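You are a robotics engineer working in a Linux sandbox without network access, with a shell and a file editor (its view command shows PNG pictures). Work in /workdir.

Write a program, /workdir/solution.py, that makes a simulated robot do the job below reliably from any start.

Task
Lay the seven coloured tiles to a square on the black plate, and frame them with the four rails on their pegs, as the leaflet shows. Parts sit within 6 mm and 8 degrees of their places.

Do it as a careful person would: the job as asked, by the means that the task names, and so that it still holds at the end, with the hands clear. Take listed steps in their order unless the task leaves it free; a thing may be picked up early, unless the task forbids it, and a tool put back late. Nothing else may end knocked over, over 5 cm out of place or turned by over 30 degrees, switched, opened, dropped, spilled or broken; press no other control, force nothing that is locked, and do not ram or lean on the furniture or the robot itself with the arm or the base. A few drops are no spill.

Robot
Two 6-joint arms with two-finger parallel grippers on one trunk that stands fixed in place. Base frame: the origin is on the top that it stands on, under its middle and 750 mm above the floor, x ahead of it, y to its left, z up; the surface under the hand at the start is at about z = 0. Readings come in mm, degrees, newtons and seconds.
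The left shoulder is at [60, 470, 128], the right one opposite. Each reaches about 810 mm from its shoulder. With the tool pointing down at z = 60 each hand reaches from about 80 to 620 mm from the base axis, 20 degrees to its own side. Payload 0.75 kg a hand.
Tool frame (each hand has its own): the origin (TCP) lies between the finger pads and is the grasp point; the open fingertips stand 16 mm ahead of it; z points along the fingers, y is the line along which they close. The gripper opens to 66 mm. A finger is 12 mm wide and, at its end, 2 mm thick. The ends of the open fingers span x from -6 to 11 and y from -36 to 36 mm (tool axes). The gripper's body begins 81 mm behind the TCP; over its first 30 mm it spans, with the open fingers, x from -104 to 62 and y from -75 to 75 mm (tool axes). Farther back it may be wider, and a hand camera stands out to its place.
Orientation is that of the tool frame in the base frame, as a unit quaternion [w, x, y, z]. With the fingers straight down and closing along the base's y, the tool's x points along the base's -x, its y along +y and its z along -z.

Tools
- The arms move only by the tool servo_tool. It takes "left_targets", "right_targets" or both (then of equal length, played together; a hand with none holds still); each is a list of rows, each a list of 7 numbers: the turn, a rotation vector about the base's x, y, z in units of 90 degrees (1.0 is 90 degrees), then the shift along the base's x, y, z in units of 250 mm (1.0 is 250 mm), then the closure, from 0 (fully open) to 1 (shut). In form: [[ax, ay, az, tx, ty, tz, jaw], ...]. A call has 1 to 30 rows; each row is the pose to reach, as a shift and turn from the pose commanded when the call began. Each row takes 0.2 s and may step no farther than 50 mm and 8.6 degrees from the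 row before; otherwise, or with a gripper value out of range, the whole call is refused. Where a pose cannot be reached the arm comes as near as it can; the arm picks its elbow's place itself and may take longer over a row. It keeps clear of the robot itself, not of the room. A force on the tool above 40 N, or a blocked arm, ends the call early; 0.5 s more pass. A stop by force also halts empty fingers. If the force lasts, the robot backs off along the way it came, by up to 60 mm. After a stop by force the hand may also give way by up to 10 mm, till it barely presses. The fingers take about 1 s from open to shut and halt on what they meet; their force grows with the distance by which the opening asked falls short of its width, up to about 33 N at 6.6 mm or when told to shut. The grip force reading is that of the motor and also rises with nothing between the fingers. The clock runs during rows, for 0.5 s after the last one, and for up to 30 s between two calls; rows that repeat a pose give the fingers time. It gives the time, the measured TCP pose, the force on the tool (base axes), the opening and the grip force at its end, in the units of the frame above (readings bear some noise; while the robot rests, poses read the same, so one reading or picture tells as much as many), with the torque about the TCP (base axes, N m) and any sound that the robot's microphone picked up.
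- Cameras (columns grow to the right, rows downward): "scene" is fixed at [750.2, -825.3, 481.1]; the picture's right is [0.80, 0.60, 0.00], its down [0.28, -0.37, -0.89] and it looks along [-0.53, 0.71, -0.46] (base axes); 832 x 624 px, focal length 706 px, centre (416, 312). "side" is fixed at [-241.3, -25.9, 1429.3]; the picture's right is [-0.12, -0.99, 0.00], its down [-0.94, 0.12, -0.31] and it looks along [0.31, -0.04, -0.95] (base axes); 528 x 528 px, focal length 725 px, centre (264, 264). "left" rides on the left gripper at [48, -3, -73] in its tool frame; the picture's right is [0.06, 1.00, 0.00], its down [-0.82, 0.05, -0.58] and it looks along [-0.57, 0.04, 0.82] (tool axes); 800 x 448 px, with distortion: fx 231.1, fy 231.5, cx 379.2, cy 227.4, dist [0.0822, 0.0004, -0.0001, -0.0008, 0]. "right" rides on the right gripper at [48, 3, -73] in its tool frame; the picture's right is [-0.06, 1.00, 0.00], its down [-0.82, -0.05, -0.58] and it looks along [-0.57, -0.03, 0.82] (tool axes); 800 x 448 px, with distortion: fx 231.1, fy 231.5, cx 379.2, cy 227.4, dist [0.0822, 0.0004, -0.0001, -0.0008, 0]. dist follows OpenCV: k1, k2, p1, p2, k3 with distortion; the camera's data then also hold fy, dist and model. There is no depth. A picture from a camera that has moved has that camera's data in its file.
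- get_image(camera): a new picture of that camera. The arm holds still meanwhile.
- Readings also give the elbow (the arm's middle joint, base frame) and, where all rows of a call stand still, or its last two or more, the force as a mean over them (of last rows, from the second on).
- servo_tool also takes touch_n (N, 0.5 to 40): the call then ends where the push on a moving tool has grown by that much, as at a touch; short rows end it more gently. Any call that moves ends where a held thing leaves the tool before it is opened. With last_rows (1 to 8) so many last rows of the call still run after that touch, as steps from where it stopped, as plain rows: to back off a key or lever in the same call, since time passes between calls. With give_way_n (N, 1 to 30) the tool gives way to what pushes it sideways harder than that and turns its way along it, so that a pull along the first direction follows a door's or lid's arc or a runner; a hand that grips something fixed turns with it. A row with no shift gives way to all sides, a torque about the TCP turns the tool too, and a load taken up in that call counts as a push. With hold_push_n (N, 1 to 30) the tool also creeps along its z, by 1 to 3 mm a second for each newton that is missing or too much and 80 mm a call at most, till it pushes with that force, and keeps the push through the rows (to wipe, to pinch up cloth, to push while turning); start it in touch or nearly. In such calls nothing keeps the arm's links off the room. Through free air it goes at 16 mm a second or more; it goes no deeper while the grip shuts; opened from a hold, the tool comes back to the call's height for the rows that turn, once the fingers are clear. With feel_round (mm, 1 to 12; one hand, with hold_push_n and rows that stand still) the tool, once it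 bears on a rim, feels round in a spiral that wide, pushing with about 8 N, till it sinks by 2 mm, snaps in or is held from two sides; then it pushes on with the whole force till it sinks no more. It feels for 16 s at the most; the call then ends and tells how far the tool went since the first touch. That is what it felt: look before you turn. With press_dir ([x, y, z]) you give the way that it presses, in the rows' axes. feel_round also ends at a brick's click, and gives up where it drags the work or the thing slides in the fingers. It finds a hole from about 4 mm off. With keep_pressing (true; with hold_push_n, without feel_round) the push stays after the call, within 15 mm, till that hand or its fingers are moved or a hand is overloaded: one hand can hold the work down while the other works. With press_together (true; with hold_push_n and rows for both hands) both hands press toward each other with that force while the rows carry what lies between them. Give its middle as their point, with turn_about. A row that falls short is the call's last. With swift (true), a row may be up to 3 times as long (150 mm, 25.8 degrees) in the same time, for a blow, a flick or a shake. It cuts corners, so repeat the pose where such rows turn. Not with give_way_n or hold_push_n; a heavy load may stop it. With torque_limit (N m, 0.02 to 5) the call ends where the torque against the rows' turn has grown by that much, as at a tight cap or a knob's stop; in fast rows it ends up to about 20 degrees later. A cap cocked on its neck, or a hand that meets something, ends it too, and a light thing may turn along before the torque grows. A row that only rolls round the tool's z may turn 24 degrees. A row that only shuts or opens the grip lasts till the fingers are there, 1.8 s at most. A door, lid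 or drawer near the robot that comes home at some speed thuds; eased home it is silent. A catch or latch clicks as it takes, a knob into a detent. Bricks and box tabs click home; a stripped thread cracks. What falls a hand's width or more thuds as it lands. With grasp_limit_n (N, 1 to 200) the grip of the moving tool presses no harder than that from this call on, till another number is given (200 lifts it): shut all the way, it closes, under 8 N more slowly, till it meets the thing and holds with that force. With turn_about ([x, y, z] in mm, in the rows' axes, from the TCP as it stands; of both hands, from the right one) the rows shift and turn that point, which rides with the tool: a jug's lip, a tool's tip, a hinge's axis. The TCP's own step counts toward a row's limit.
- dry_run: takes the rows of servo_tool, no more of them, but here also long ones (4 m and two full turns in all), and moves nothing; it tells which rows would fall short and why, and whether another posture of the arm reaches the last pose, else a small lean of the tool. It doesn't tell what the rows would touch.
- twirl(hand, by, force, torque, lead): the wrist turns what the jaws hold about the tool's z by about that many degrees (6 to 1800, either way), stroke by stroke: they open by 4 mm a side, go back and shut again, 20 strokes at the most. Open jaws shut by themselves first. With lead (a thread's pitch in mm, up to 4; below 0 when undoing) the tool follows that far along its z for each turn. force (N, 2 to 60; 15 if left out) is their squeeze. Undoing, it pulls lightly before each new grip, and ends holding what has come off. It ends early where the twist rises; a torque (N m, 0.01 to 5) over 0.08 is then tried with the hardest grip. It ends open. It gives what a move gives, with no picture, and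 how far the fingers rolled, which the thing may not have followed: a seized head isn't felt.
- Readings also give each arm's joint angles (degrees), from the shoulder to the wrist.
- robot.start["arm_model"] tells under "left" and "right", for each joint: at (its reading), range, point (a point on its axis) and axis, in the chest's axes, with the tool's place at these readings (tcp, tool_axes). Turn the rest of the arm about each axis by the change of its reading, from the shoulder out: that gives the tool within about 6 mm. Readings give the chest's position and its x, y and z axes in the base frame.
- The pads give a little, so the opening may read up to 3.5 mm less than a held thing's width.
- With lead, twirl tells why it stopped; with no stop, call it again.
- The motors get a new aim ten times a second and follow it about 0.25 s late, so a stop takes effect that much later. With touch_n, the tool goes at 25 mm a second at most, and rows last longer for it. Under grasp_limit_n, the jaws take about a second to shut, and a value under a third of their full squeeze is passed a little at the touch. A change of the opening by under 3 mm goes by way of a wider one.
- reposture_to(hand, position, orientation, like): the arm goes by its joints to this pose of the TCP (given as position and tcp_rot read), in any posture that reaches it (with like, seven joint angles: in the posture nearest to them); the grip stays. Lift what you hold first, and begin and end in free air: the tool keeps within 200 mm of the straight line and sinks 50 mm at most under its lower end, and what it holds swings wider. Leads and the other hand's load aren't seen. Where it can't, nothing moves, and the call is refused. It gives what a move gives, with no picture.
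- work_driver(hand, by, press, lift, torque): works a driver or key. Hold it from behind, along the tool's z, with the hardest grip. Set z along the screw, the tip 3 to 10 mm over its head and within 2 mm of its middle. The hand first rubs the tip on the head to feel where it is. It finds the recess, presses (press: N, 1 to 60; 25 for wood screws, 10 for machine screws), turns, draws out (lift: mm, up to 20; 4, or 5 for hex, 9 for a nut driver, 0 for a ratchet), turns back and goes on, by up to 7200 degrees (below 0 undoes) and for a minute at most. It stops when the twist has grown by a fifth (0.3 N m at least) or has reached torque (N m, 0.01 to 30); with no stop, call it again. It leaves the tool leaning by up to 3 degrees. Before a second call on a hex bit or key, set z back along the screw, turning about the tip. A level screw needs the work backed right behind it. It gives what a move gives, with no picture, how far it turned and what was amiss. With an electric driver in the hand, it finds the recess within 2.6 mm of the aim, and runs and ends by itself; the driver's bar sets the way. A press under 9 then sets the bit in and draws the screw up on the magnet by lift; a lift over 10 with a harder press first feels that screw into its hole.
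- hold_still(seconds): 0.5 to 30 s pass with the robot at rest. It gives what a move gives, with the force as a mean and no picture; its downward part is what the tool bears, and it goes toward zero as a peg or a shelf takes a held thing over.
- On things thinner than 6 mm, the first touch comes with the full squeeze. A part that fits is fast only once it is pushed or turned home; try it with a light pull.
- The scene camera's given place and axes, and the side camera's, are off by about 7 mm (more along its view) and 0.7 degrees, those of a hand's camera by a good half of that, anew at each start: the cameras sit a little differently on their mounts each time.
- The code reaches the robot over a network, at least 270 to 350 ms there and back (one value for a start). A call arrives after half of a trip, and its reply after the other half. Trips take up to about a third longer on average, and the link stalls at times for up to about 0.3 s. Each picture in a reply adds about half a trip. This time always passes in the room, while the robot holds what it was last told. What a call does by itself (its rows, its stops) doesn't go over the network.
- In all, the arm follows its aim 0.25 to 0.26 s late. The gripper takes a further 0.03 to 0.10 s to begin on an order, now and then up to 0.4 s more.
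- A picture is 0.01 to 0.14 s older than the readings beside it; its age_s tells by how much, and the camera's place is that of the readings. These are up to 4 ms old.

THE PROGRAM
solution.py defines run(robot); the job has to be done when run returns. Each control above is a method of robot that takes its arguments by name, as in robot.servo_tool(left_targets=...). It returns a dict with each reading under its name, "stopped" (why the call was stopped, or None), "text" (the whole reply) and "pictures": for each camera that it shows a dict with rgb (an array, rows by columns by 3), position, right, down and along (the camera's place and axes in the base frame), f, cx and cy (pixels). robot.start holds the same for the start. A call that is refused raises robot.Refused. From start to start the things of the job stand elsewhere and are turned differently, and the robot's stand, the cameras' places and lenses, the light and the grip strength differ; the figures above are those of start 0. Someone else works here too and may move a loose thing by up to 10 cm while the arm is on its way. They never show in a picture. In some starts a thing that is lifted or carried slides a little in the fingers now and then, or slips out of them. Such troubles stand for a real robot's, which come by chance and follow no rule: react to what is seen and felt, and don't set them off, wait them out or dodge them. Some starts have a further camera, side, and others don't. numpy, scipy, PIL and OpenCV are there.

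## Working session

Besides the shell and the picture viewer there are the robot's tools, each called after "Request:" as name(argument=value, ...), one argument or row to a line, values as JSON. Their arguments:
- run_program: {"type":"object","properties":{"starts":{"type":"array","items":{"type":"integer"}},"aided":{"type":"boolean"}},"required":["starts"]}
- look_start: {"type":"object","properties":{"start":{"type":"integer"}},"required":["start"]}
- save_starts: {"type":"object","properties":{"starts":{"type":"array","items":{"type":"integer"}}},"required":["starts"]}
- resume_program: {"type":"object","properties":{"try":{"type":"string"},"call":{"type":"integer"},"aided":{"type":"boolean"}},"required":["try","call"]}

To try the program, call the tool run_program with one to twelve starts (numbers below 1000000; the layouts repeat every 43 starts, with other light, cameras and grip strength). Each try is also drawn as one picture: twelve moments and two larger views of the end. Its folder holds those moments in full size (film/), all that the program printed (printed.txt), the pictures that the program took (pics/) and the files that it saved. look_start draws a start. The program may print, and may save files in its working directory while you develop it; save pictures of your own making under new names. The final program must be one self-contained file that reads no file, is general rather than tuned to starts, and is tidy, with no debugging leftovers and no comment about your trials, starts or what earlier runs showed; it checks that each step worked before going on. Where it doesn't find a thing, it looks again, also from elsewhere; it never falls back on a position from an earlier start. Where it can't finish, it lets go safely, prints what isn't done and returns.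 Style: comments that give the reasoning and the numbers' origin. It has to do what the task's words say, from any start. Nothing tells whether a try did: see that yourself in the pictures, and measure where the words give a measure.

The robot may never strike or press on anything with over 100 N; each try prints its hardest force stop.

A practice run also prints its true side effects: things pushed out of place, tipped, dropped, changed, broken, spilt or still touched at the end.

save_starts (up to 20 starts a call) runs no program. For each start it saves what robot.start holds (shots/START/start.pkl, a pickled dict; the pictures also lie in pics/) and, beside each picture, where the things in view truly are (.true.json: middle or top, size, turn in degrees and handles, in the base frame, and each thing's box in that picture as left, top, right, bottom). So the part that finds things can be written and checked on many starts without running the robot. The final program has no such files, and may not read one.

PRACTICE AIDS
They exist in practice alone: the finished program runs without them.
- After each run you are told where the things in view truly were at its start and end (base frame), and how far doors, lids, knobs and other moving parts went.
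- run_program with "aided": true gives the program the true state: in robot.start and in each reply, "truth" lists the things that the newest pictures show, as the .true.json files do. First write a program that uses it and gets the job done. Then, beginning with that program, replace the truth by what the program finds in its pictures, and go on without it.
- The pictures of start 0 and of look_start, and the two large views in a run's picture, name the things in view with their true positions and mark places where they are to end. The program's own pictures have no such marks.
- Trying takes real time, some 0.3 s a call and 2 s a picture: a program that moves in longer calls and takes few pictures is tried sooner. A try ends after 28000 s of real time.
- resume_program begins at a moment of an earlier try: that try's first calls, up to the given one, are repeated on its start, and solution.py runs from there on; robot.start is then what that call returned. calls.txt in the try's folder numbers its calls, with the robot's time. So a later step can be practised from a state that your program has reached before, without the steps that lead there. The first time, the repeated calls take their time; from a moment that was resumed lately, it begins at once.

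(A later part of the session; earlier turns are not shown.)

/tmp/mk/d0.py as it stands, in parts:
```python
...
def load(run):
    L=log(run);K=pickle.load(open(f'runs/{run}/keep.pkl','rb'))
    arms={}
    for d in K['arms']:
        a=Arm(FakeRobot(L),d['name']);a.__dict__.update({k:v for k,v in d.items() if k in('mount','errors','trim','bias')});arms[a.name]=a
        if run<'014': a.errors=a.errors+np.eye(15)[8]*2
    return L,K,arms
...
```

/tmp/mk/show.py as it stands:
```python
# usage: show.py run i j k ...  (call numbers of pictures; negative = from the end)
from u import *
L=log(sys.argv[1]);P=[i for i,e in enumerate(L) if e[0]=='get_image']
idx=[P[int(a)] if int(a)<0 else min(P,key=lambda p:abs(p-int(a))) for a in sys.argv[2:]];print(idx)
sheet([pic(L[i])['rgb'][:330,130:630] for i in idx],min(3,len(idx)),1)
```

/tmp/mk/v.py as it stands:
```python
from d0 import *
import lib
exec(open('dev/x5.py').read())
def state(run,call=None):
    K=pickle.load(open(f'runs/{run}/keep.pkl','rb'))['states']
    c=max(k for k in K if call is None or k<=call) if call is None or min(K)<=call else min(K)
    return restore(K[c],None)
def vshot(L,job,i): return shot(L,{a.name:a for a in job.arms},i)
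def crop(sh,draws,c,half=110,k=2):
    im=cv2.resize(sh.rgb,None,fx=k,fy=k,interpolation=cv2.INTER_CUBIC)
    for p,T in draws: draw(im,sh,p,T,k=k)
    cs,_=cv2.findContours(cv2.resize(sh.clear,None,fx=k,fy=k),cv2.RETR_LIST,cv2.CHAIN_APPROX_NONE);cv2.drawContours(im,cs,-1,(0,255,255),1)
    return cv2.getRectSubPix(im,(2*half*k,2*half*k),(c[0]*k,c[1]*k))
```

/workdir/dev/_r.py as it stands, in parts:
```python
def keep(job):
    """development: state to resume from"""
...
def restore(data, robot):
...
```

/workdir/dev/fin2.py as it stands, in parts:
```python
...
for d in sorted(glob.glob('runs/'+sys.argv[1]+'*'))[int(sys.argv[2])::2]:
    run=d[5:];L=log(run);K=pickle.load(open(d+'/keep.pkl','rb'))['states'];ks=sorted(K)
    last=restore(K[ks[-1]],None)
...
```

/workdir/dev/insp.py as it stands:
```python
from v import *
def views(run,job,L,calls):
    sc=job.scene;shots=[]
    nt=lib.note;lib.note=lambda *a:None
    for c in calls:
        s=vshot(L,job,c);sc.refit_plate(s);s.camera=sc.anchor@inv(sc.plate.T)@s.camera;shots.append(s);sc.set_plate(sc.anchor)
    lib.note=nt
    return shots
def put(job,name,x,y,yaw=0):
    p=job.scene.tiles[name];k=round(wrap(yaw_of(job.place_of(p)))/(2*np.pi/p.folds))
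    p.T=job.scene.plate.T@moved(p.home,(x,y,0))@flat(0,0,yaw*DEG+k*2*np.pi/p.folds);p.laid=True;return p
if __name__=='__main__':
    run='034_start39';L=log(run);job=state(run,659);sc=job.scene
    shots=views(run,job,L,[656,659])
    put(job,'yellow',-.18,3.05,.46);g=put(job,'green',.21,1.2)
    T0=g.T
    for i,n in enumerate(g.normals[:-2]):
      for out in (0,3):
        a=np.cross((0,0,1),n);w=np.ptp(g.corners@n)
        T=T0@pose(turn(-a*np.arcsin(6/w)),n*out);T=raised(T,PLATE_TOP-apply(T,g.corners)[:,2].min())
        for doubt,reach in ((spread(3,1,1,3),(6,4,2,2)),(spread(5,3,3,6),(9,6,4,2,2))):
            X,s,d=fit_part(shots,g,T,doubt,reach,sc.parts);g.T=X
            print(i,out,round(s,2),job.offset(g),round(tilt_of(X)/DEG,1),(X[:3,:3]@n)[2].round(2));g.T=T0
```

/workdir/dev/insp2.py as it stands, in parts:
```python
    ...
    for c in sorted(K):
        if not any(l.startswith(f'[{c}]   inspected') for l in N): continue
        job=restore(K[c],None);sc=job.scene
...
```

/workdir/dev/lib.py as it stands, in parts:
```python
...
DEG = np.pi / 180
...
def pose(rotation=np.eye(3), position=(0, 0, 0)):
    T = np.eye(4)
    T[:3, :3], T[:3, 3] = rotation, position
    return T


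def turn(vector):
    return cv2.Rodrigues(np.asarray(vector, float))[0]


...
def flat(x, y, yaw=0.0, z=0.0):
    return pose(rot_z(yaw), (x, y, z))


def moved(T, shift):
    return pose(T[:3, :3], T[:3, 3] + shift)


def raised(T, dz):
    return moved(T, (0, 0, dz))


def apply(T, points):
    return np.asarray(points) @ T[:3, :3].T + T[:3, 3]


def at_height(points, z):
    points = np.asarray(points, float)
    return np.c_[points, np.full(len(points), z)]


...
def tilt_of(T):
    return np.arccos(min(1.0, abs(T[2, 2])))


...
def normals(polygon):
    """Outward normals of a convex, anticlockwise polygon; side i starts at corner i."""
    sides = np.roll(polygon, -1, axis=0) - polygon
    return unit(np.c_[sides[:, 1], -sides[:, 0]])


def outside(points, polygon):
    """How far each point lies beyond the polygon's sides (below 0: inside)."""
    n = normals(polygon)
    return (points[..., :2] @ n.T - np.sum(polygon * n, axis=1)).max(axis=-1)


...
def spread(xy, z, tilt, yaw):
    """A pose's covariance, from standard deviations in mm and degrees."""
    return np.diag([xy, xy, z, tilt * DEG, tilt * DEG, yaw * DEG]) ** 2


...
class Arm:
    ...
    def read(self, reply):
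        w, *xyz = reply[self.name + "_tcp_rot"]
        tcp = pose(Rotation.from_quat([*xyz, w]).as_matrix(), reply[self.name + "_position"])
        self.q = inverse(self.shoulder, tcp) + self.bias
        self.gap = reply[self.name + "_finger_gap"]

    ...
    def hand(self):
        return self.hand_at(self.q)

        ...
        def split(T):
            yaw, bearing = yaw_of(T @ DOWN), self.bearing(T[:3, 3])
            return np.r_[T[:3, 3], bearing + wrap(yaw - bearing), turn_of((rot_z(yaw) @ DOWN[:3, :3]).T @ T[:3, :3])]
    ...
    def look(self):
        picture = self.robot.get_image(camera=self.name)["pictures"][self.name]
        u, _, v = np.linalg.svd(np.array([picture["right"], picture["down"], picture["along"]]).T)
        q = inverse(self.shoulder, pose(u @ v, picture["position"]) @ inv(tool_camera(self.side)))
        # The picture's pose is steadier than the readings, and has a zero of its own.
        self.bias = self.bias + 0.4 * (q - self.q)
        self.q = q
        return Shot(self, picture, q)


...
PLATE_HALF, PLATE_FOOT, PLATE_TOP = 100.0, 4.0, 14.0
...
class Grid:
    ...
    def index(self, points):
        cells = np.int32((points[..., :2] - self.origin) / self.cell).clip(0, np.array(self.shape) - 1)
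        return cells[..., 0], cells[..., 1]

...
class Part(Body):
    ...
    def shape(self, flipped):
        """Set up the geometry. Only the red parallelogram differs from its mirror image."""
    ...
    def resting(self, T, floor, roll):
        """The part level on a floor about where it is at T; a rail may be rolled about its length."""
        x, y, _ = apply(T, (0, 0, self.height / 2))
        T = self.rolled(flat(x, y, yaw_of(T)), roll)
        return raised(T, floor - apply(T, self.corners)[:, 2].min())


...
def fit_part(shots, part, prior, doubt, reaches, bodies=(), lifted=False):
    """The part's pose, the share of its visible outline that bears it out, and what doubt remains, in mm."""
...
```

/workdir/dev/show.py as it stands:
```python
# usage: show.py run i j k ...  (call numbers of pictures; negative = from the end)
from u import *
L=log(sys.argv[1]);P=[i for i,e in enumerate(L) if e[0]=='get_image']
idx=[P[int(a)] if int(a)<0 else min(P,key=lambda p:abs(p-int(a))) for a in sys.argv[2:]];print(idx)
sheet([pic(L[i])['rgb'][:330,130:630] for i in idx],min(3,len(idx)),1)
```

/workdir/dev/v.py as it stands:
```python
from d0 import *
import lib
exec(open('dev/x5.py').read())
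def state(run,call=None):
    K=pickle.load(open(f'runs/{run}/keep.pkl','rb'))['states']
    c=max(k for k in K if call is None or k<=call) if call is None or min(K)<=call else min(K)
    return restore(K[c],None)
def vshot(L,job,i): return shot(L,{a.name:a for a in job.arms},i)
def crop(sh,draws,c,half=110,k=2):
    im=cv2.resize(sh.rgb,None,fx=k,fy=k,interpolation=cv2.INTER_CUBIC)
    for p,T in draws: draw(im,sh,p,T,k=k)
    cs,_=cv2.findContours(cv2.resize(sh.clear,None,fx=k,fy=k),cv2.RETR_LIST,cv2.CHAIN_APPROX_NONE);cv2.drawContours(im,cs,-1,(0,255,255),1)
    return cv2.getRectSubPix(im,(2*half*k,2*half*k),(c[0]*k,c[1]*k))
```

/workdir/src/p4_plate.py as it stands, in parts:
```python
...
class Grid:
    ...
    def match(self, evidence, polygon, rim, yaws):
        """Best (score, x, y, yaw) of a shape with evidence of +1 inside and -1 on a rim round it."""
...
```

View /workdir/runs/041_start244/film.png

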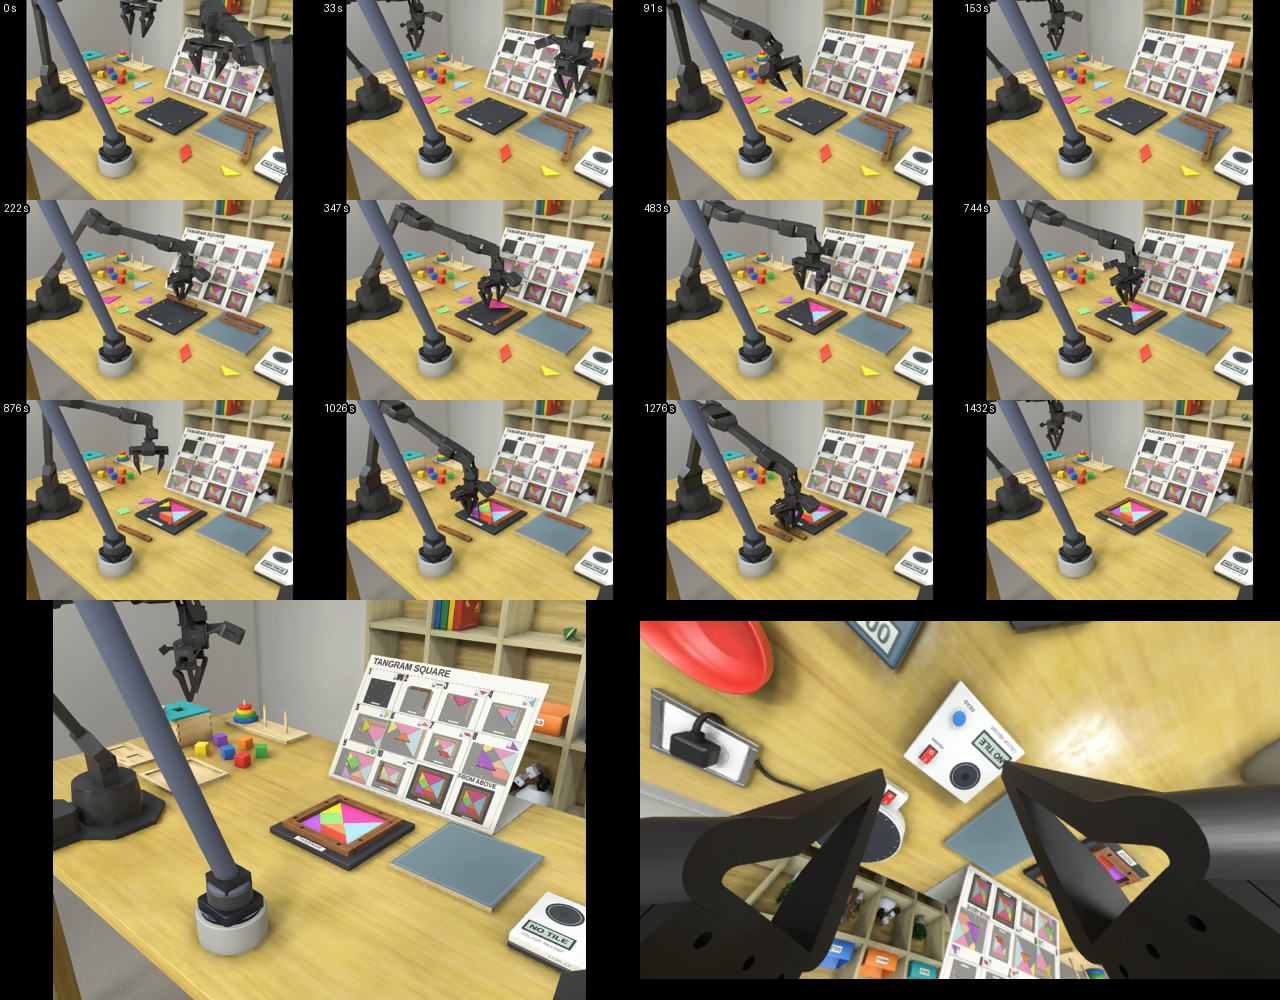

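```bash
cd /workdir; python3 dev/show.py 041_start248 458 460 518; cat src/p2_camera.py | sed -n 1,125p
```

```text
[458, 460, 518]


# ------------------------------------------------------------------ pictures
# The hand frame used throughout has the tool's axes, with its origin midway between
# the two fingertips' ends. Finger outline (x, y beyond the pad, z), measured in it:

TIP_HALF = 5.0
FINGER_EDGES = np.array([[[5.0, 1.6, 0], [12.0, 17.5, -35.6]],      # outer edge, camera side
                         [[5.0, 0, 0], [-5.0, 0, 0]],               # the tip's end
                         [[-5.0, 0, 0], [-25.1, 5.6, -55.6]]])      # inner edge, far side
TABLE_COLOUR = np.array([196.0, 167.0, 91.0])       # as a camera of average colour cast shows it


def finger_edges(gap, side):
    return (FINGER_EDGES + (0, gap / 2, 0)) * (1, side, 1)


def tool_camera(side):
    """The hand camera in the TCP's frame, as the robot reckons it."""
    along = unit(np.array([-0.5744, 0.0345 * side, 0.8179]))
    right = np.array([0.0604 * side, 0.9982, 0.0])
    right = unit(right - along * (right @ along))
    return pose(np.c_[right, np.cross(along, right), along], (47.5, -2.8 * side, -72.6))


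class Shot:
    """A hand camera's picture, freed of distortion, with the arm's state at that moment."""

    def __init__(self, arm, picture, q):
        self.arm, self.q, self.gap = arm, q, arm.gap
        # The given centre counts from the picture's corner, OpenCV from the first pixel's middle.
        self.f, self.centre = picture["f"], np.array([picture["cx"], picture["cy"]]) - 0.5
        K = np.array([[self.f, 0, self.centre[0]], [0, self.f, self.centre[1]], [0, 0, 1]])
        lens = K.copy()
        lens[1, 1] = picture.get("fy", self.f)
        height, width = picture["rgb"].shape[:2]
        u, v = cv2.initUndistortRectifyMap(lens, np.array(picture.get("dist", np.zeros(5)), float),
                                           None, K, (width, height), cv2.CV_32FC1)
        self.rgb = cv2.remap(np.ascontiguousarray(picture["rgb"][..., :3], np.uint8), u, v, cv2.INTER_CUBIC)
        self.lit = ((u > 2) & (u < width - 3) & (v > 2) & (v < height - 3)).astype(np.uint8)
        # Exposure changes from picture to picture; the yellow table, where it shows, is the yardstick.
        sample = np.float32(self.rgb[::5, ::5])
        hue, saturation, value = cv2.split(cv2.cvtColor(sample, cv2.COLOR_RGB2HSV))
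        table = sample[(abs(hue - 44) < 11) & (abs(saturation - 0.53) < 0.18) & (value > 80)]
        self.table = np.median(table, axis=0) if len(table) > 300 else 1.15 * TABLE_COLOUR
        self.light = self.table[1] * TABLE_COLOUR[0] / TABLE_COLOUR[1]
        self.update()

    def update(self):
        """Take the camera's place and the fingers' shadow from the arm's present calibration."""
        self.hand = self.arm.hand_at(self.q)
        self.camera = self.hand @ self.arm.mount
        hidden = np.zeros_like(self.lit)
        for side in (-1, 1):
            e = self.pixels(apply(inv(self.arm.mount), finger_edges(self.gap, side)))
            # Past the measured edges the finger is taken as wide as the picture and as long.
            low = e[2, 0] + 6 * (e[2, 1] - e[2, 0])
            far = self.centre[0] + side * 2000
            outline = [e[0, 1], e[0, 0], e[1, 0], e[1, 1], low, (far, low[1]), (far, e[0, 1, 1])]
            cv2.fillPoly(hidden, [np.int32(outline)], 1)
        self.clear = self.lit & (1 - cv2.dilate(hidden, np.ones((7, 7), np.uint8)))

    def pixels(self, points):
        """Project points that are given in the camera's frame."""
        depth = points[..., 2:]
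        return np.where(depth > 5, self.f * points[..., :2] / np.maximum(depth, 5) + self.centre, -999)

    def project(self, points):
        return self.pixels(apply(inv(self.camera), points))

    def colours(self, uv):
        uv = uv.astype(np.float32)
        return cv2.remap(self.rgb.astype(np.float32), uv, None, cv2.INTER_LINEAR)

    def sees(self, uv):
        u, v = np.rint(uv[..., 0]).astype(int), np.rint(uv[..., 1]).astype(int)
        height, width = self.clear.shape
        return (self.clear[v.clip(0, height - 1), u.clip(0, width - 1)] > 0) & \
            (u >= 0) & (u < width) & (v >= 0) & (v < height)

    def shows(self, points, bodies):
        """Which points are in the picture, with no finger and none of these bodies in front of them."""
        seen = self.sees(self.project(points))
        for body in bodies:
            if body.T is not None and seen.any() and norm(body.T[:2, 3] - points[:, :2].mean(axis=0)) < 300:
                seen &= ~body.hides(self.camera[:3, 3], points)
        return seen

    def planes(self, uv, n):
        """Normals of the planes through the lens and the image lines (point uv, normal n)."""
        return np.c_[n, -np.sum(n * (uv - self.centre), axis=1) / self.f]

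    def trace(self, T, points, along, outward, reach, judge, masked=True):
        """Look for a body's edge across each of its points; T is the body in the camera's frame.

        judge(inner, outer) rates the colours on both sides of a candidate. Returns the
        indices of the points that found an edge, their planes, and how many were in view.
        """
        uv = self.pixels(apply(T, points))
        step = self.pixels(apply(T, points + 0.1 * along)) - uv
        n = unit(np.c_[step[:, 1], -step[:, 0]])
        n *= np.sign(np.sum(n * (self.pixels(apply(T, points + 0.1 * outward)) - uv), axis=1))[:, None]
        index = np.flatnonzero(self.sees(uv) if masked else uv[:, 0] > 0)
        if not len(index):
            return index, np.zeros((0, 3)), 0
        uv, n = uv[index], n[index]
        s = np.arange(-reach - 3, reach + 3.1, 0.5)
        ray = uv[:, None] + s[:, None] * n[:, None]
        sideways = np.c_[n[:, 1], -n[:, 0]][:, None]
        profile = self.colours(np.vstack([ray - sideways, ray, ray + sideways]))
        profile = profile.reshape(3, len(uv), -1, 3).mean(axis=0)
        slope = norm(profile[:, 7:-3] - profile[:, 3:-7], axis=2)
        rating = judge(profile[:, :-10], profile[:, 10:])
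        s, rows = s[5:-5], np.arange(len(uv))
        peak = (slope >= np.roll(slope, 1, axis=1)) & (slope >= np.roll(slope, -1, axis=1)) & (slope > 8)
        score = (np.sqrt(slope) * rating * peak / (1 + (s / (1.5 * reach)) ** 2))[:, 1:-1]
        best = score.argmax(axis=1) + 1
        a, b, c = (slope[rows, best + k] for k in (-1, 0, 1))
        found = uv + (s[best] + 0.25 * (a - c) / np.minimum(a - 2 * b + c, -1e-6))[:, None] * n
        good = (score.max(axis=1) > 0) & (rating[rows, best] > 0.3)
        if masked:
            good &= self.sees(found)
        return index[good], self.planes(found[good], n[good]), len(index)
```

View /workdir/v/a.png

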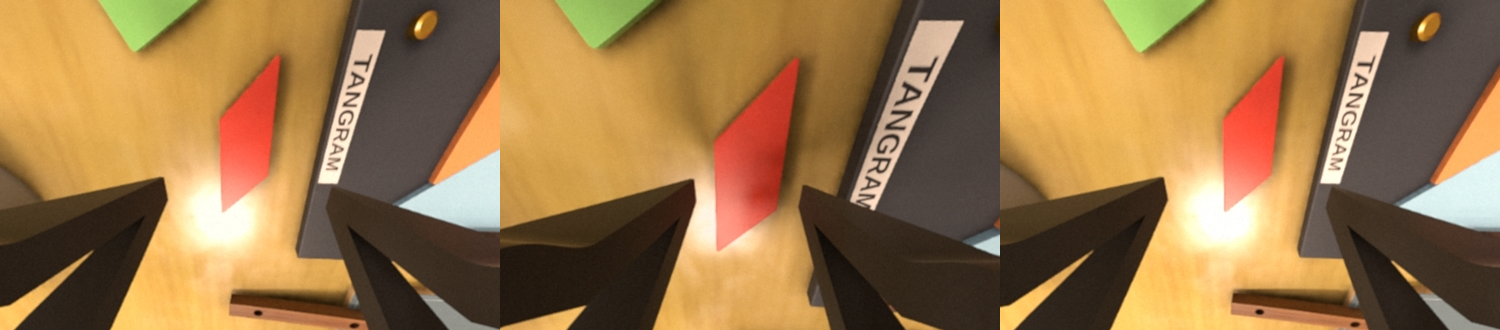

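```bash
cd /workdir; grep -n -E "TROUBLE|fetch|relocate|nudge|rake|inspected blue" runs/041_start228/notes.txt | cut -c1-170 | head -90
```

```text
76:[68] fetch rail right 0.0 0.0
143:[131] fetch rail right 0.0 0.0
184:[159] relocate pink left 0.0 0.0 to [215.   67.5   0. ] -90.0
200:[178] fetch pink right 0.79 0.0
212:[190] TROUBLE the pink tile slipped out of the fingers 
258:[204] relocate pink left 23.97 2.0 to [215.   67.5   0. ] -90.0
263:[207] TROUBLE seen from close by, the pink tile needs another grasp 
294:[218] relocate pink left 24.21 0.0 to [215.   67.5   0. ] -90.0
309:[236] fetch pink right 0.79 0.0
357:[261] nudge pink 0 right 0.2 0.0 at -0.0 from [-10.05  10.51   0.6    0.08]
382:[274] nudge pink 1 right 0.25 0.0 at 0.0 from [-1.05  1.32  0.34  0.1 ]
409:[288] relocate blue left 0.0 0.0 to [215.   67.5   0. ] 0.0
417:[299] TROUBLE the blue tile slipped out of the fingers 
444:[312] relocate blue left 0.0 0.0 to [215.   67.5   0. ] 0.0
458:[330] fetch blue right 0.76 0.0
493:[353] TROUBLE the right hand was stopped on its way down: stopped in row 11 (right hand): the held thing left the tool; the commanded pose is now the measured one 
494:[355] TROUBLE the blue tile slipped out of the fingers 
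525:[366]   inspected blue [-5.69 24.85  2.66 -0.6 ] 0.14 False
527:[366] nudge blue 1 right 0.23 1.2 at -0.0 from [-5.69 24.85  2.66 -0.6 ]
555:[379]   inspected blue [ 3.41  7.69  3.78 -4.2 ] 3.25 False
557:[379] nudge blue 1 right 0.36 1.8 at 6.0 from [ 3.41  7.69  3.78 -4.2 ]
586:[393]   inspected blue [ 2.53  1.24  2.11 -0.93] 0.13 False
601:[399] relocate yellow left 6.8 3.12 to [265.  55.   0.] 180.0
616:[420] fetch yellow left 0.0 0.0
694:[453]   inspected blue [ 1.85  1.14  3.32 -1.89] 0.17 False
696:[453] TROUBLE a rail left the proper place 
715:[459]   inspected blue [ 2.65  1.37  2.14 -0.83] 0.11 False
717:[459] relocate rail right 1.62 1.5 to [ 315. -270.   10.] 150.0
763:[481]   inspected blue [ 2.32  0.37  2.22 -0.38] 0.14 False
765:[481] fetch rail right 0.0 0.0
821:[509]   inspected blue [1.55 5.28 2.32 1.6 ] 0.16 False
824:[509] nudge pink 0 right 0.26 1.2 at -3.0 from [-2.15  5.57  0.04  3.32]
858:[523]   inspected blue [ 1.66  1.83  3.45 -1.44] 2.82 False
860:[523] nudge blue 1 right 0.36 1.2 at 6.0 from [ 1.66  1.83  3.45 -1.44]
894:[537]   inspected blue [ 2.4   0.58 -0.22  0.02] 0.08 False
896:[537] nudge yellow 1 right 0.21 0.0 at -9.0 from [-4.97  5.11  0.7   2.33]
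929:[550]   inspected blue [ 2.33  0.7  -0.51  0.17] 0.09 False
931:[550] nudge yellow 0 right 2.11 0.0 at 6.0 from [-4.02  5.11  0.73  0.92]
964:[564]   inspected blue [ 2.39  0.15  0.87 -0.04] 0.06 False
966:[564] nudge yellow 1 right 0.33 0.6 at 0.0 from [-4.22 -3.85  0.87  0.69]
999:[577]   inspected blue [ 2.33  0.78 -0.52  0.09] 0.07 False
1002:[577] fetch orange left 2.64 0.0
1116:[622] TROUBLE the orange tile does not come down clear of its neighbours 
1152:[638]   inspected blue [ 1.3  -0.85  2.83 -1.01] 0.1 False
1154:[638] TROUBLE the blue tile cannot be slid into its place 
1175:[644] relocate blue right 24.0 0.0 to [ 290.  -257.5   10. ] 30.0
1200:[659] TROUBLE the right hand does not come down where it should 
1221:[665] relocate blue right 25.5 1.5 to [ 315. -245.   10.] 180.0
1229:[667] TROUBLE seen from close by, the blue tile needs another grasp 
1250:[674] relocate blue right 25.5 1.5 to [ 315. -245.   10.] 180.0
1275:[689] TROUBLE the right hand does not come down where it should 
1296:[696] relocate blue right 25.5 1.5 to [ 315.  -257.5   10. ] -30.0
1310:[700] TROUBLE seen from close by, the blue tile needs another grasp 
1331:[707] relocate blue right 25.5 1.5 to [ 290.  -257.5   10. ] 30.0
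1356:[722] TROUBLE the right hand does not come down where it should 
1377:[728] relocate blue right 25.5 1.5 to [ 290.  -257.5   10. ] 30.0
1401:[742] TROUBLE the right hand does not come down where it should 
1422:[748] relocate blue right 25.5 1.5 to [ 290.  -257.5   10. ] 30.0
1444:[760] TROUBLE the right hand does not come down where it should 
1465:[766] relocate blue right 25.5 1.5 to [ 315. -245.   10.] 180.0
1473:[768] TROUBLE seen from close by, the blue tile needs another grasp 
1494:[774] relocate blue right 25.5 1.5 to [ 315. -245.   10.] 180.0
1516:[786] TROUBLE the right hand does not come down where it should 
```

```bash
cd /workdir; python3 dev/show.py 041_start228 363 393 453 537 635 638; sed -n 494,530p runs/041_start228/notes.txt | grep -v -E "  plate" | cut -c1-150;  sed -n 684,697p runs/041_start228/notes.txt | cut -c1-150
```

```text
[362, 393, 453, 537, 635, 638]
[355] TROUBLE the blue tile slipped out of the fingers 
[359] move right [259.81 -98.96 130.  ] 0.0 1 miss [-0.76  1.67  1.69] None
[360]   laid pink [ 1.09  4.15  0.07 -0.15] 0.6
[360]   laid rail [ 0.81  0.25  0.08 -0.05] 0.97
[360]   laid rail [ 0.21 -0.13  0.04  0.09] 0.89
[361] move right [ 274.81 -113.96  130.  ] 90.0 1 miss [ 1.73 -2.08 -1.97] None
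[362]   laid pink [ 0.83  4.26  0.   -0.01] 0.67
[362]   laid rail [ 0.54  0.26  0.05 -0.05] 0.98
[362]   laid rail [ 0.08  0.38 -0.02 -0.09] 1.0
[362]   measure blue [272.03 -92.16  18.08] -0.09 tilt 3.34 0.98 0.21 [0.62 0.92 0.92 0.92 0.62]
[362] spot blue 0.83 23 False 0.82 [271.93 -92.26  20.58] 3.34
[363] move right [262.84 -74.06 105.  ] 0.0 1 miss [-1.22  1.04 -0.87] None
[364]   laid pink [ 1.05  4.42  0.14 -0.05] 0.91
[364]   laid blue [-6.39 24.85  3.98 -0.58] 0.67
[364]   laid rail [ 0.87  0.09  0.1  -0.14] 0.91
[364]   laid rail [ 0.4  -0.37 -0.14  0.11] 0.83
[365] move right [277.84 -89.06 105.  ] 90.0 1 miss [ 0.64 -0.81  0.85] None
[366]   laid pink [ 0.99  4.22  0.   -0.03] 0.88
[366]   laid blue [-6.39 24.85  3.98 -0.58] 0.78
[366]   laid rail [ 0.75  0.23 -0.04 -0.1 ] 1.0
[366]   laid rail [ 0.1  -0.03  0.16  0.05] 1.0
[366]   measure rail [ 287.78 -147.4    14.31] 0.62 tilt 0.12 0.93 0.11 [0.93 0.96]
[366]   measure rail [351.81 -64.11  14.26] -89.6 tilt 0.02 0.96 0.24 [0.95 0.99]
[366]   measure blue [272.32 -91.93  16.66] -0.05 tilt 0.14 0.92 0.18 [0.62 0.95]
[366]   measure pink [321.46 -69.38  14.18] 0.49 tilt 0.03 0.88 0.38 [0.88 0.91 0.32 0.33 0.88]
[366]   inspected rail [ 0.14 -0.04  0.31  0.07] 0.12 False
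[366]   inspected rail [ 0.67  0.14  0.26 -0.15] 0.02 False
[366]   inspected blue [-5.69 24.85  2.66 -0.6 ] 0.14 False
[366]   inspected pink [ 1.    4.26  0.18 -0.06] 0.03 False
[366] nudge blue 1 right 0.23 1.2 at -0.0 from [-5.69 24.85  2.66 -0.6 ]
[367] move right [237.28 -76.54  64.23] 45.55 1 miss [-0.66  0.42 -1.5 ] None
[368]   laid pink [ 1.    4.26  0.18 -0.06] 0.0
[453]   laid rail [ 0.52 -0.4   0.11  0.31] 0.98
[453]   laid rail [ 0.15 -3.14  0.4   0.72] 0.48
[453]   measure rail [ 288.39 -152.7    13.9 ] 0.98 tilt 0.07 0.64 0.37 [0.66 0.67 0.   0.51]
[453]   measure rail [352.35 -66.09  14.31] -89.36 tilt 0.02 0.86 0.26 [0.56 0.89 0.52 0.56]
[453]   measure yellow [308.24 -18.15  14.63] 0.76 tilt 0.02 1.0 0.27 [1.   1.03]
[453]   measure blue [ 280.68 -116.57   17.32] -1.65 tilt 0.17 0.85 0.26 [0.84 0.88 0.71 0.71 0.84]
[453]   measure pink [325.5  -72.41  14.28] 0.72 tilt 0.0 0.89 0.39 [0.6  0.92 0.51 0.53 0.6 ]
[453]   inspected rail [ 0.32 -4.29 -0.1   0.75] 0.07 False
[453]   inspected rail [ 0.34 -0.45  0.31  0.4 ] 0.02 False
[453]   inspected yellow [-2.18  3.44  0.63  0.52] 0.02 False
[453]   inspected blue [ 1.85  1.14  3.32 -1.89] 0.17 False
[453]   inspected pink [4.19 2.44 0.28 0.49] 0.0 False
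[453] TROUBLE a rail left the proper place 
[456] move right [263.65 -75.04 105.  ] 0.0 1 miss [-0.04  0.73 -2.45] None
```

View /workdir/v/a.png

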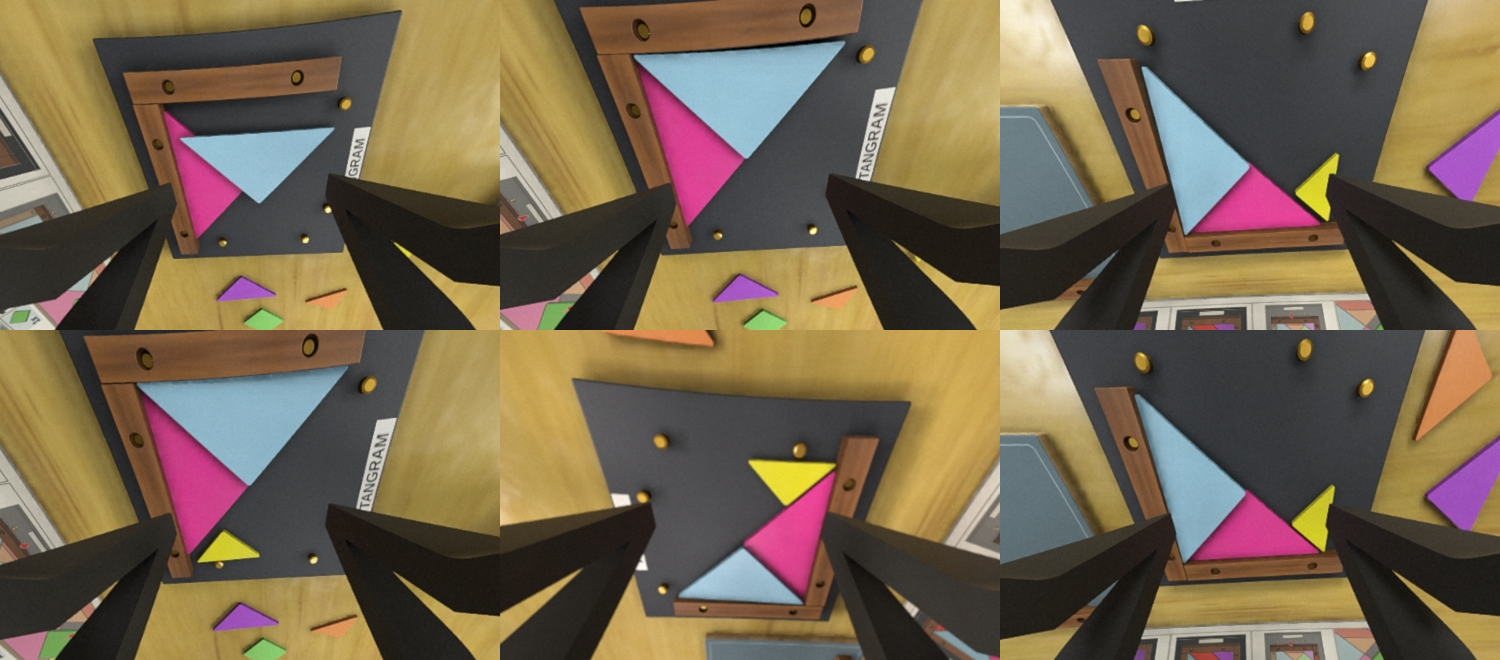

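```bash
cd /workdir; python3 - <<'E'
import glob,re
for d in sorted(glob.glob('runs/0[34]*')):
    try: N=open(d+'/notes.txt').read().split('\n')
    except: continue
    out=[]
    for l in N:
        m=re.match(r'\[(\d+)\]   inspected (\w+) \[(.*)\] (\S+)',l)
        if m and m[2]!='rail':
            v=[float(x) for x in m[3].split()]
            if abs(v[2])>1.5 or float(m[4])>1.5: out.append(f"{m[1]}:{m[2]} z{v[2]:.1f} t{float(m[4]):.1f}")
    if out: print(d[5:],'; '.join(out[:9]),len(out))
E
grep -n -A22 "^def fit_pose" src/p2_camera.py src/p4_plate.py src/p1_geometry.py | cut -d- -f3- ; grep -n -A4 "^def spread" src/*.py
```

```text
030_start142 332:yellow z4.0 t6.4 1
030_start148 580:yellow z6.9 t10.9 1
030_start163 539:yellow z2.0 t4.1; 593:green z1.9 t0.1; 607:green z3.1 t6.4; 625:green z2.8 t5.0; 640:green z2.2 t0.1; 655:green z2.7 t4.6 6
034_start25 421:red z4.9 t9.4 1
034_start30 362:orange z4.5 t6.4 1
034_start39 710:green z3.4 t6.6; 724:green z3.2 t5.7; 738:green z3.2 t5.9; 752:green z3.4 t7.1; 766:green z3.2 t7.6; 780:green z3.0 t7.2; 913:purple z3.4 t4.0 7
040_start174 821:red z1.5 t0.1 1
040_start179 525:green z2.7 t5.0 1
040_start191 271:blue z1.5 t0.1 1
040_start195 359:yellow z4.3 t9.1 1
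040_start198 941:purple z2.2 t4.6 1
041_start228 366:blue z2.7 t0.1; 379:blue z3.8 t3.2; 393:blue z2.1 t0.1; 453:blue z3.3 t0.2; 459:blue z2.1 t0.1; 481:blue z2.2 t0.1; 509:blue z2.3 t0.2; 523:blue z3.5 t2.8; 638:blue z2.8 t0.1 9
041_start247 596:purple z1.5 t0.0 1
041_start250 364:yellow z5.7 t11.0 1
src/p2_camera.py:130:def fit_pose(T, sightings, prior, doubt, scale):
    """Move the body pose T until its points lie in the planes in which they were seen.

    A sighting is (shot, camera pose, body points, planes, weights). doubt is the prior's
    covariance, in the body's axes; scale is the miss in pixels that halves a
    point's say. Returns the pose, its information matrix and the misses in pixels.
    """
    for _ in range(5):
        rows, misses, weights = [np.zeros((0, 6))], [np.zeros(0)], [np.zeros(0)]
        for shot, camera, points, planes, weight in sightings:
            M = inv(camera) @ T
            seen = apply(M, points)
            gain = shot.f / np.maximum(seen[:, 2], 5)
            miss = np.sum(planes * seen, axis=1) * gain
            n = (planes * gain[:, None] - np.outer(miss * gain / shot.f, (0, 0, 1))) @ M[:3, :3]
            rows.append(np.c_[n, np.cross(points, n)])
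            misses.append(miss)
            weights.append(weight / (1 + (miss / scale) ** 2))
        J, miss, w = np.vstack(rows), np.concatenate(misses), np.concatenate(weights)
        information = J.T @ (J * w[:, None]) / scale ** 2
        pull = J.T @ (w * miss) / scale ** 2 + inv(doubt) @ twist_of(inv(prior) @ T)
        T = T @ twist(-np.linalg.solve(information + inv(doubt), pull))
    return T, information, miss
src/p2_camera.py:155:def spread(xy, z, tilt, yaw):
src/p2_camera.py-156-    """A pose's covariance, from standard deviations in mm and degrees."""
src/p2_camera.py-157-    return np.diag([xy, xy, z, tilt * DEG, tilt * DEG, yaw * DEG]) ** 2
src/p2_camera.py-158-
src/p2_camera.py-159-
```

```bash
cd /workdir; cat > dev/ride.py <<'E'
from insp import *
res=[]
for d in sorted(glob.glob('runs/04[01]*')+glob.glob('runs/034_start39'))[int(sys.argv[1])::2]:
    run=d[5:];L=log(run);N=open(d+'/notes.txt').read().split('\n');K=pickle.load(open(d+'/keep.pkl','rb'))['states']
    ends=sorted({int(l[1:l.index(']')]) for l in N if '   inspected' in l})
    for c in ends:
        ks=[k for k in K if k<=c]
        if not ks: continue
        job=restore(K[max(ks)],None);sc=job.scene
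        got={}
        for l in N:
            if l.startswith(f'[{c}]   inspected') and ' rail' not in l:
                got[l.split()[2]]=[float(x) for x in l[l.index('[',2)+1:l.index(']',8)].split()]
        if not got: continue
        pl=[l for l in N if l.startswith(f'[{c}]   plate')]
        calls=[]
        for i in range(c,0,-1):
            if L[i][0]=='get_image':
                if abs(vshot(L,job,i).hand[2,3]-105)>12: break
                calls.insert(0,i)
                if len(calls)==2: break
        if len(calls)<2: continue
        for n,p in sc.tiles.items():
            if n in got:
                if p.flipped: p.shape(False)
                p.T=sc.plate.T@moved(p.home,(*got[n][:2],0))@flat(0,0,got[n][3]*DEG);p.laid=True
            elif p.laid: p.laid=False;p.T=None
        lib.note=lambda *a:None
        shots=views(run,job,L,calls)
        for n in got:
            p=sc.tiles[n];T0=p.resting(p.T,PLATE_TOP,0)
            def ft(T,dbt,r=(6,4,2,2)):
                X,s,_=fit_part(shots,p,T,dbt,r,sc.parts);return s,X
            sl,Xl=max((ft(raised(T0,0.4),spread(3,0.15,0.1,2),r) for r in ((6,4,2,2),(3,2,2))),key=lambda a:a[0])
            R=[]
            for i,nn in enumerate(p.normals[:-2]):
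                a=np.cross((0,0,1),nn);w=np.ptp(p.corners@nn)
                T=T0@pose(turn(-a*np.arcsin(5.3/w)));T=raised(T,PLATE_TOP+0.4-apply(T,p.corners)[:,2].min())
                s,X=ft(T,spread(3,0.15,0.1,2))
                mid=apply(X,at_height(p.outline[[i,(i+1)%len(p.outline)]].mean(axis=0,keepdims=True),0))
                near=min([outside(mid,o.footprint)[0] for o in sc.tiles.values() if o.laid and o is not p],default=99)
                R.append((s,near))
            sf,Xf=ft(raised(T0,2.5),spread(5,3,3,6),(9,6,4,2,2))
            res.append((run,c,n,sl,R,sf,tilt_of(Xf)/DEG,Xf[2,3]-PLATE_TOP,got[n][2]))
    pickle.dump(res,open(f'/tmp/ride{sys.argv[1]}.pkl','wb'))
E
(timeout 560 python3 dev/ride.py 0 & timeout 560 python3 dev/ride.py 1; wait) 2>&1 | tail; python3 -c "
import pickle
r=pickle.load(open('/tmp/ride0.pkl','rb'))+pickle.load(open('/tmp/ride1.pkl','rb'));print(len(r),sorted({x[0] for x in r}))"
```

```text
2626 ['034_start39', '040_start173', '040_start174', '040_start177', '040_start179', '040_start180', '040_start185', '040_start190', '040_start191', '040_start193', '040_start195', '040_start197', '040_start198', '041_start217', '041_start218', '041_start221', '041_start228', '041_start239', '041_start244', '041_start247', '041_start248', '041_start249', '041_start250', '041_start253', '041_start255']
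```

```bash
cd /workdir; cat > /tmp/an.py <<'E'
import pickle,numpy as np
r=pickle.load(open('/tmp/ride0.pkl','rb'))+pickle.load(open('/tmp/ride1.pkl','rb'))
rows=[]
for run,c,n,sl,R,sf,t,z,z0 in r:
    i=int(np.argmax([s-10*(near>2.5) for s,near in R]));s,near=R[i]
    if near>2.5: s=0
    rows.append((s-sl,run[4:],c,n,sl,s,i,near,sf,t,z,z0))
rows.sort(reverse=True)
for x in rows[:44]: print("%.2f %s %d %s lev %.2f ride %.2f side %d near %.1f | free %.2f t%.1f z%.1f | was %.1f"%x)
print(np.histogram([x[0] for x in rows],[-2,-.5,-.3,-.2,-.1,0,.1,1])[0])
print()
for x in sorted(rows,key=lambda x:x[2]):
    if x[1]=='start228' and x[3]=='blue' and x[2]<660: print("%.2f %s %d %s lev %.2f ride %.2f side %d near %.1f | free %.2f t%.1f z%.1f | was %.1f"%x)
E
python3 /tmp/an.py
```

```text
0.45 start39 752 green lev 0.55 ride 1.00 side 3 near -4.1 | free 0.95 t5.8 z3.3 | was 3.4
0.45 start39 738 green lev 0.55 ride 1.00 side 3 near -2.1 | free 1.00 t5.9 z3.3 | was 3.2
0.44 start39 766 green lev 0.56 ride 1.00 side 3 near -2.3 | free 0.97 t5.8 z3.3 | was 3.2
0.44 start39 724 green lev 0.56 ride 1.00 side 3 near -1.7 | free 1.00 t5.7 z3.2 | was 3.2
0.42 start39 780 green lev 0.58 ride 1.00 side 3 near -1.0 | free 0.96 t5.4 z3.0 | was 3.0
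0.35 start228 509 blue lev 0.65 ride 1.00 side 0 near -1.1 | free 1.00 t3.1 z3.5 | was 2.3
0.34 start228 379 blue lev 0.66 ride 1.00 side 0 near -2.5 | free 1.00 t3.3 z3.8 | was 3.8
0.33 start228 523 blue lev 0.67 ride 1.00 side 0 near 0.6 | free 1.00 t2.8 z3.5 | was 3.5
0.32 start228 366 blue lev 0.68 ride 1.00 side 0 near -8.8 | free 1.00 t3.2 z4.1 | was 2.7
0.31 start39 659 green lev 0.69 ride 1.00 side 3 near 2.1 | free 1.00 t6.2 z3.4 | was 1.2
0.30 start39 680 green lev 0.70 ride 1.00 side 3 near 2.2 | free 1.00 t6.2 z3.3 | was 1.1
0.29 start228 393 blue lev 0.70 ride 0.99 side 0 near 2.3 | free 0.99 t2.9 z3.3 | was 2.1
0.22 start179 376 yellow lev 0.64 ride 0.86 side 2 near 1.6 | free 0.95 t0.9 z3.0 | was 0.9
0.19 start255 532 blue lev 0.47 ride 0.67 side 1 near 2.2 | free 0.61 t6.0 z-0.0 | was 0.5
0.18 start179 525 green lev 0.82 ride 1.00 side 0 near -1.2 | free 1.00 t5.0 z2.7 | was 2.7
0.18 start179 474 blue lev 0.52 ride 0.70 side 1 near 2.3 | free 0.71 t5.1 z-0.4 | was 0.6
0.18 start195 868 orange lev 0.75 ride 0.93 side 2 near -1.5 | free 0.96 t1.1 z2.8 | was 0.7
0.17 start179 707 yellow lev 0.55 ride 0.71 side 2 near -1.5 | free 0.80 t1.2 z3.0 | was 0.5
0.16 start179 344 pink lev 0.69 ride 0.84 side 1 near 0.8 | free 0.97 t3.0 z1.9 | was 0.5
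0.14 start193 572 yellow lev 0.61 ride 0.75 side 1 near -1.4 | free 0.87 t1.5 z2.3 | was 0.5
0.13 start195 868 blue lev 0.71 ride 0.84 side 1 near 0.8 | free 0.94 t1.4 z3.9 | was 0.7
0.12 start195 565 blue lev 0.72 ride 0.84 side 1 near 0.5 | free 0.94 t1.4 z4.1 | was 0.8
0.12 start255 548 yellow lev 0.50 ride 0.62 side 2 near 1.1 | free 0.71 t4.8 z0.7 | was 0.7
0.11 start195 565 orange lev 0.81 ride 0.92 side 2 near -1.5 | free 0.99 t2.2 z2.8 | was 0.5
0.10 start39 680 yellow lev 0.59 ride 0.69 side 1 near -1.2 | free 0.83 t8.4 z-1.3 | was -1.4
0.10 start249 533 blue lev 0.82 ride 0.92 side 0 near 1.0 | free 0.66 t7.4 z-3.3 | was 0.5
0.09 start253 524 blue lev 0.60 ride 0.70 side 1 near 0.5 | free 0.65 t5.6 z0.1 | was 0.7
0.09 start195 868 red lev 0.57 ride 0.66 side 2 near -1.6 | free 0.65 t1.4 z2.7 | was 0.7
0.08 start195 565 pink lev 0.75 ride 0.83 side 1 near 0.4 | free 0.96 t1.8 z2.6 | was 0.7
0.07 start195 565 yellow lev 0.76 ride 0.83 side 2 near 2.1 | free 0.94 t0.8 z2.9 | was 0.9
0.07 start179 414 pink lev 0.72 ride 0.79 side 1 near 0.7 | free 0.95 t2.9 z1.4 | was 0.3
0.06 start255 532 green lev 0.59 ride 0.66 side 0 near -1.8 | free 0.62 t2.8 z1.5 | was 0.3
0.06 start255 532 yellow lev 0.51 ride 0.57 side 2 near 1.1 | free 0.68 t6.4 z0.8 | was 0.6
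0.05 start185 478 blue lev 0.77 ride 0.82 side 0 near 1.0 | free 0.59 t1.2 z1.1 | was 0.2
0.04 start179 376 pink lev 0.75 ride 0.79 side 1 near 1.2 | free 0.99 t2.2 z1.9 | was 0.6
0.04 start255 517 pink lev 0.53 ride 0.56 side 1 near 0.7 | free 0.78 t4.1 z1.3 | was 0.6
0.03 start193 572 green lev 0.80 ride 0.83 side 2 near -0.3 | free 0.88 t0.1 z2.2 | was 0.5
0.03 start179 707 blue lev 0.73 ride 0.76 side 1 near 0.3 | free 0.82 t3.5 z1.3 | was 0.8
0.03 start179 583 yellow lev 0.72 ride 0.75 side 2 near 1.5 | free 0.82 t5.0 z1.2 | was 0.7
0.03 start185 535 blue lev 0.72 ride 0.75 side 0 near 1.0 | free 0.61 t0.9 z1.0 | was 0.2
0.02 start39 780 yellow lev 0.67 ride 0.69 side 1 near -2.4 | free 0.80 t7.9 z-1.3 | was 0.3
0.02 start39 659 yellow lev 0.68 ride 0.70 side 1 near -1.3 | free 0.84 t8.3 z-1.2 | was -1.3
0.02 start228 774 yellow lev 0.67 ride 0.69 side 2 near 0.8 | free 0.92 t1.3 z3.8 | was 0.6
0.02 start239 560 yellow lev 0.65 ride 0.67 side 2 near -1.3 | free 0.79 t5.4 z0.4 | was 0.3
[448 790 697 499 132  35  25]

0.32 start228 366 blue lev 0.68 ride 1.00 side 0 near -8.8 | free 1.00 t3.2 z4.1 | was 2.7
0.34 start228 379 blue lev 0.66 ride 1.00 side 0 near -2.5 | free 1.00 t3.3 z3.8 | was 3.8
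0.29 start228 393 blue lev 0.70 ride 0.99 side 0 near 2.3 | free 0.99 t2.9 z3.3 | was 2.1
-0.72 start228 453 blue lev 0.72 ride 0.00 side 0 near 3.2 | free 0.97 t2.4 z4.5 | was 3.3
-0.72 start228 459 blue lev 0.72 ride 0.00 side 0 near 3.2 | free 1.00 t2.8 z3.4 | was 2.1
-0.66 start228 481 blue lev 0.66 ride 0.00 side 0 near 4.4 | free 1.00 t2.7 z3.5 | was 2.2
0.35 start228 509 blue lev 0.65 ride 1.00 side 0 near -1.1 | free 1.00 t3.1 z3.5 | was 2.3
0.33 start228 523 blue lev 0.67 ride 1.00 side 0 near 0.6 | free 1.00 t2.8 z3.5 | was 3.5
-0.74 start228 537 blue lev 0.74 ride 0.00 side 0 near 3.3 | free 0.96 t3.2 z2.7 | was -0.2
-0.76 start228 550 blue lev 0.76 ride 0.00 side 0 near 3.5 | free 0.96 t3.2 z2.7 | was -0.5
-0.73 start228 564 blue lev 0.73 ride 0.00 side 0 near 3.5 | free 0.99 t3.2 z2.9 | was 0.9
-0.64 start228 577 blue lev 0.64 ride 0.00 side 0 near 3.5 | free 0.90 t3.2 z2.9 | was -0.5
-0.73 start228 638 blue lev 0.73 ride 0.00 side 0 near 3.3 | free 0.91 t2.6 z4.6 | was 2.8
```

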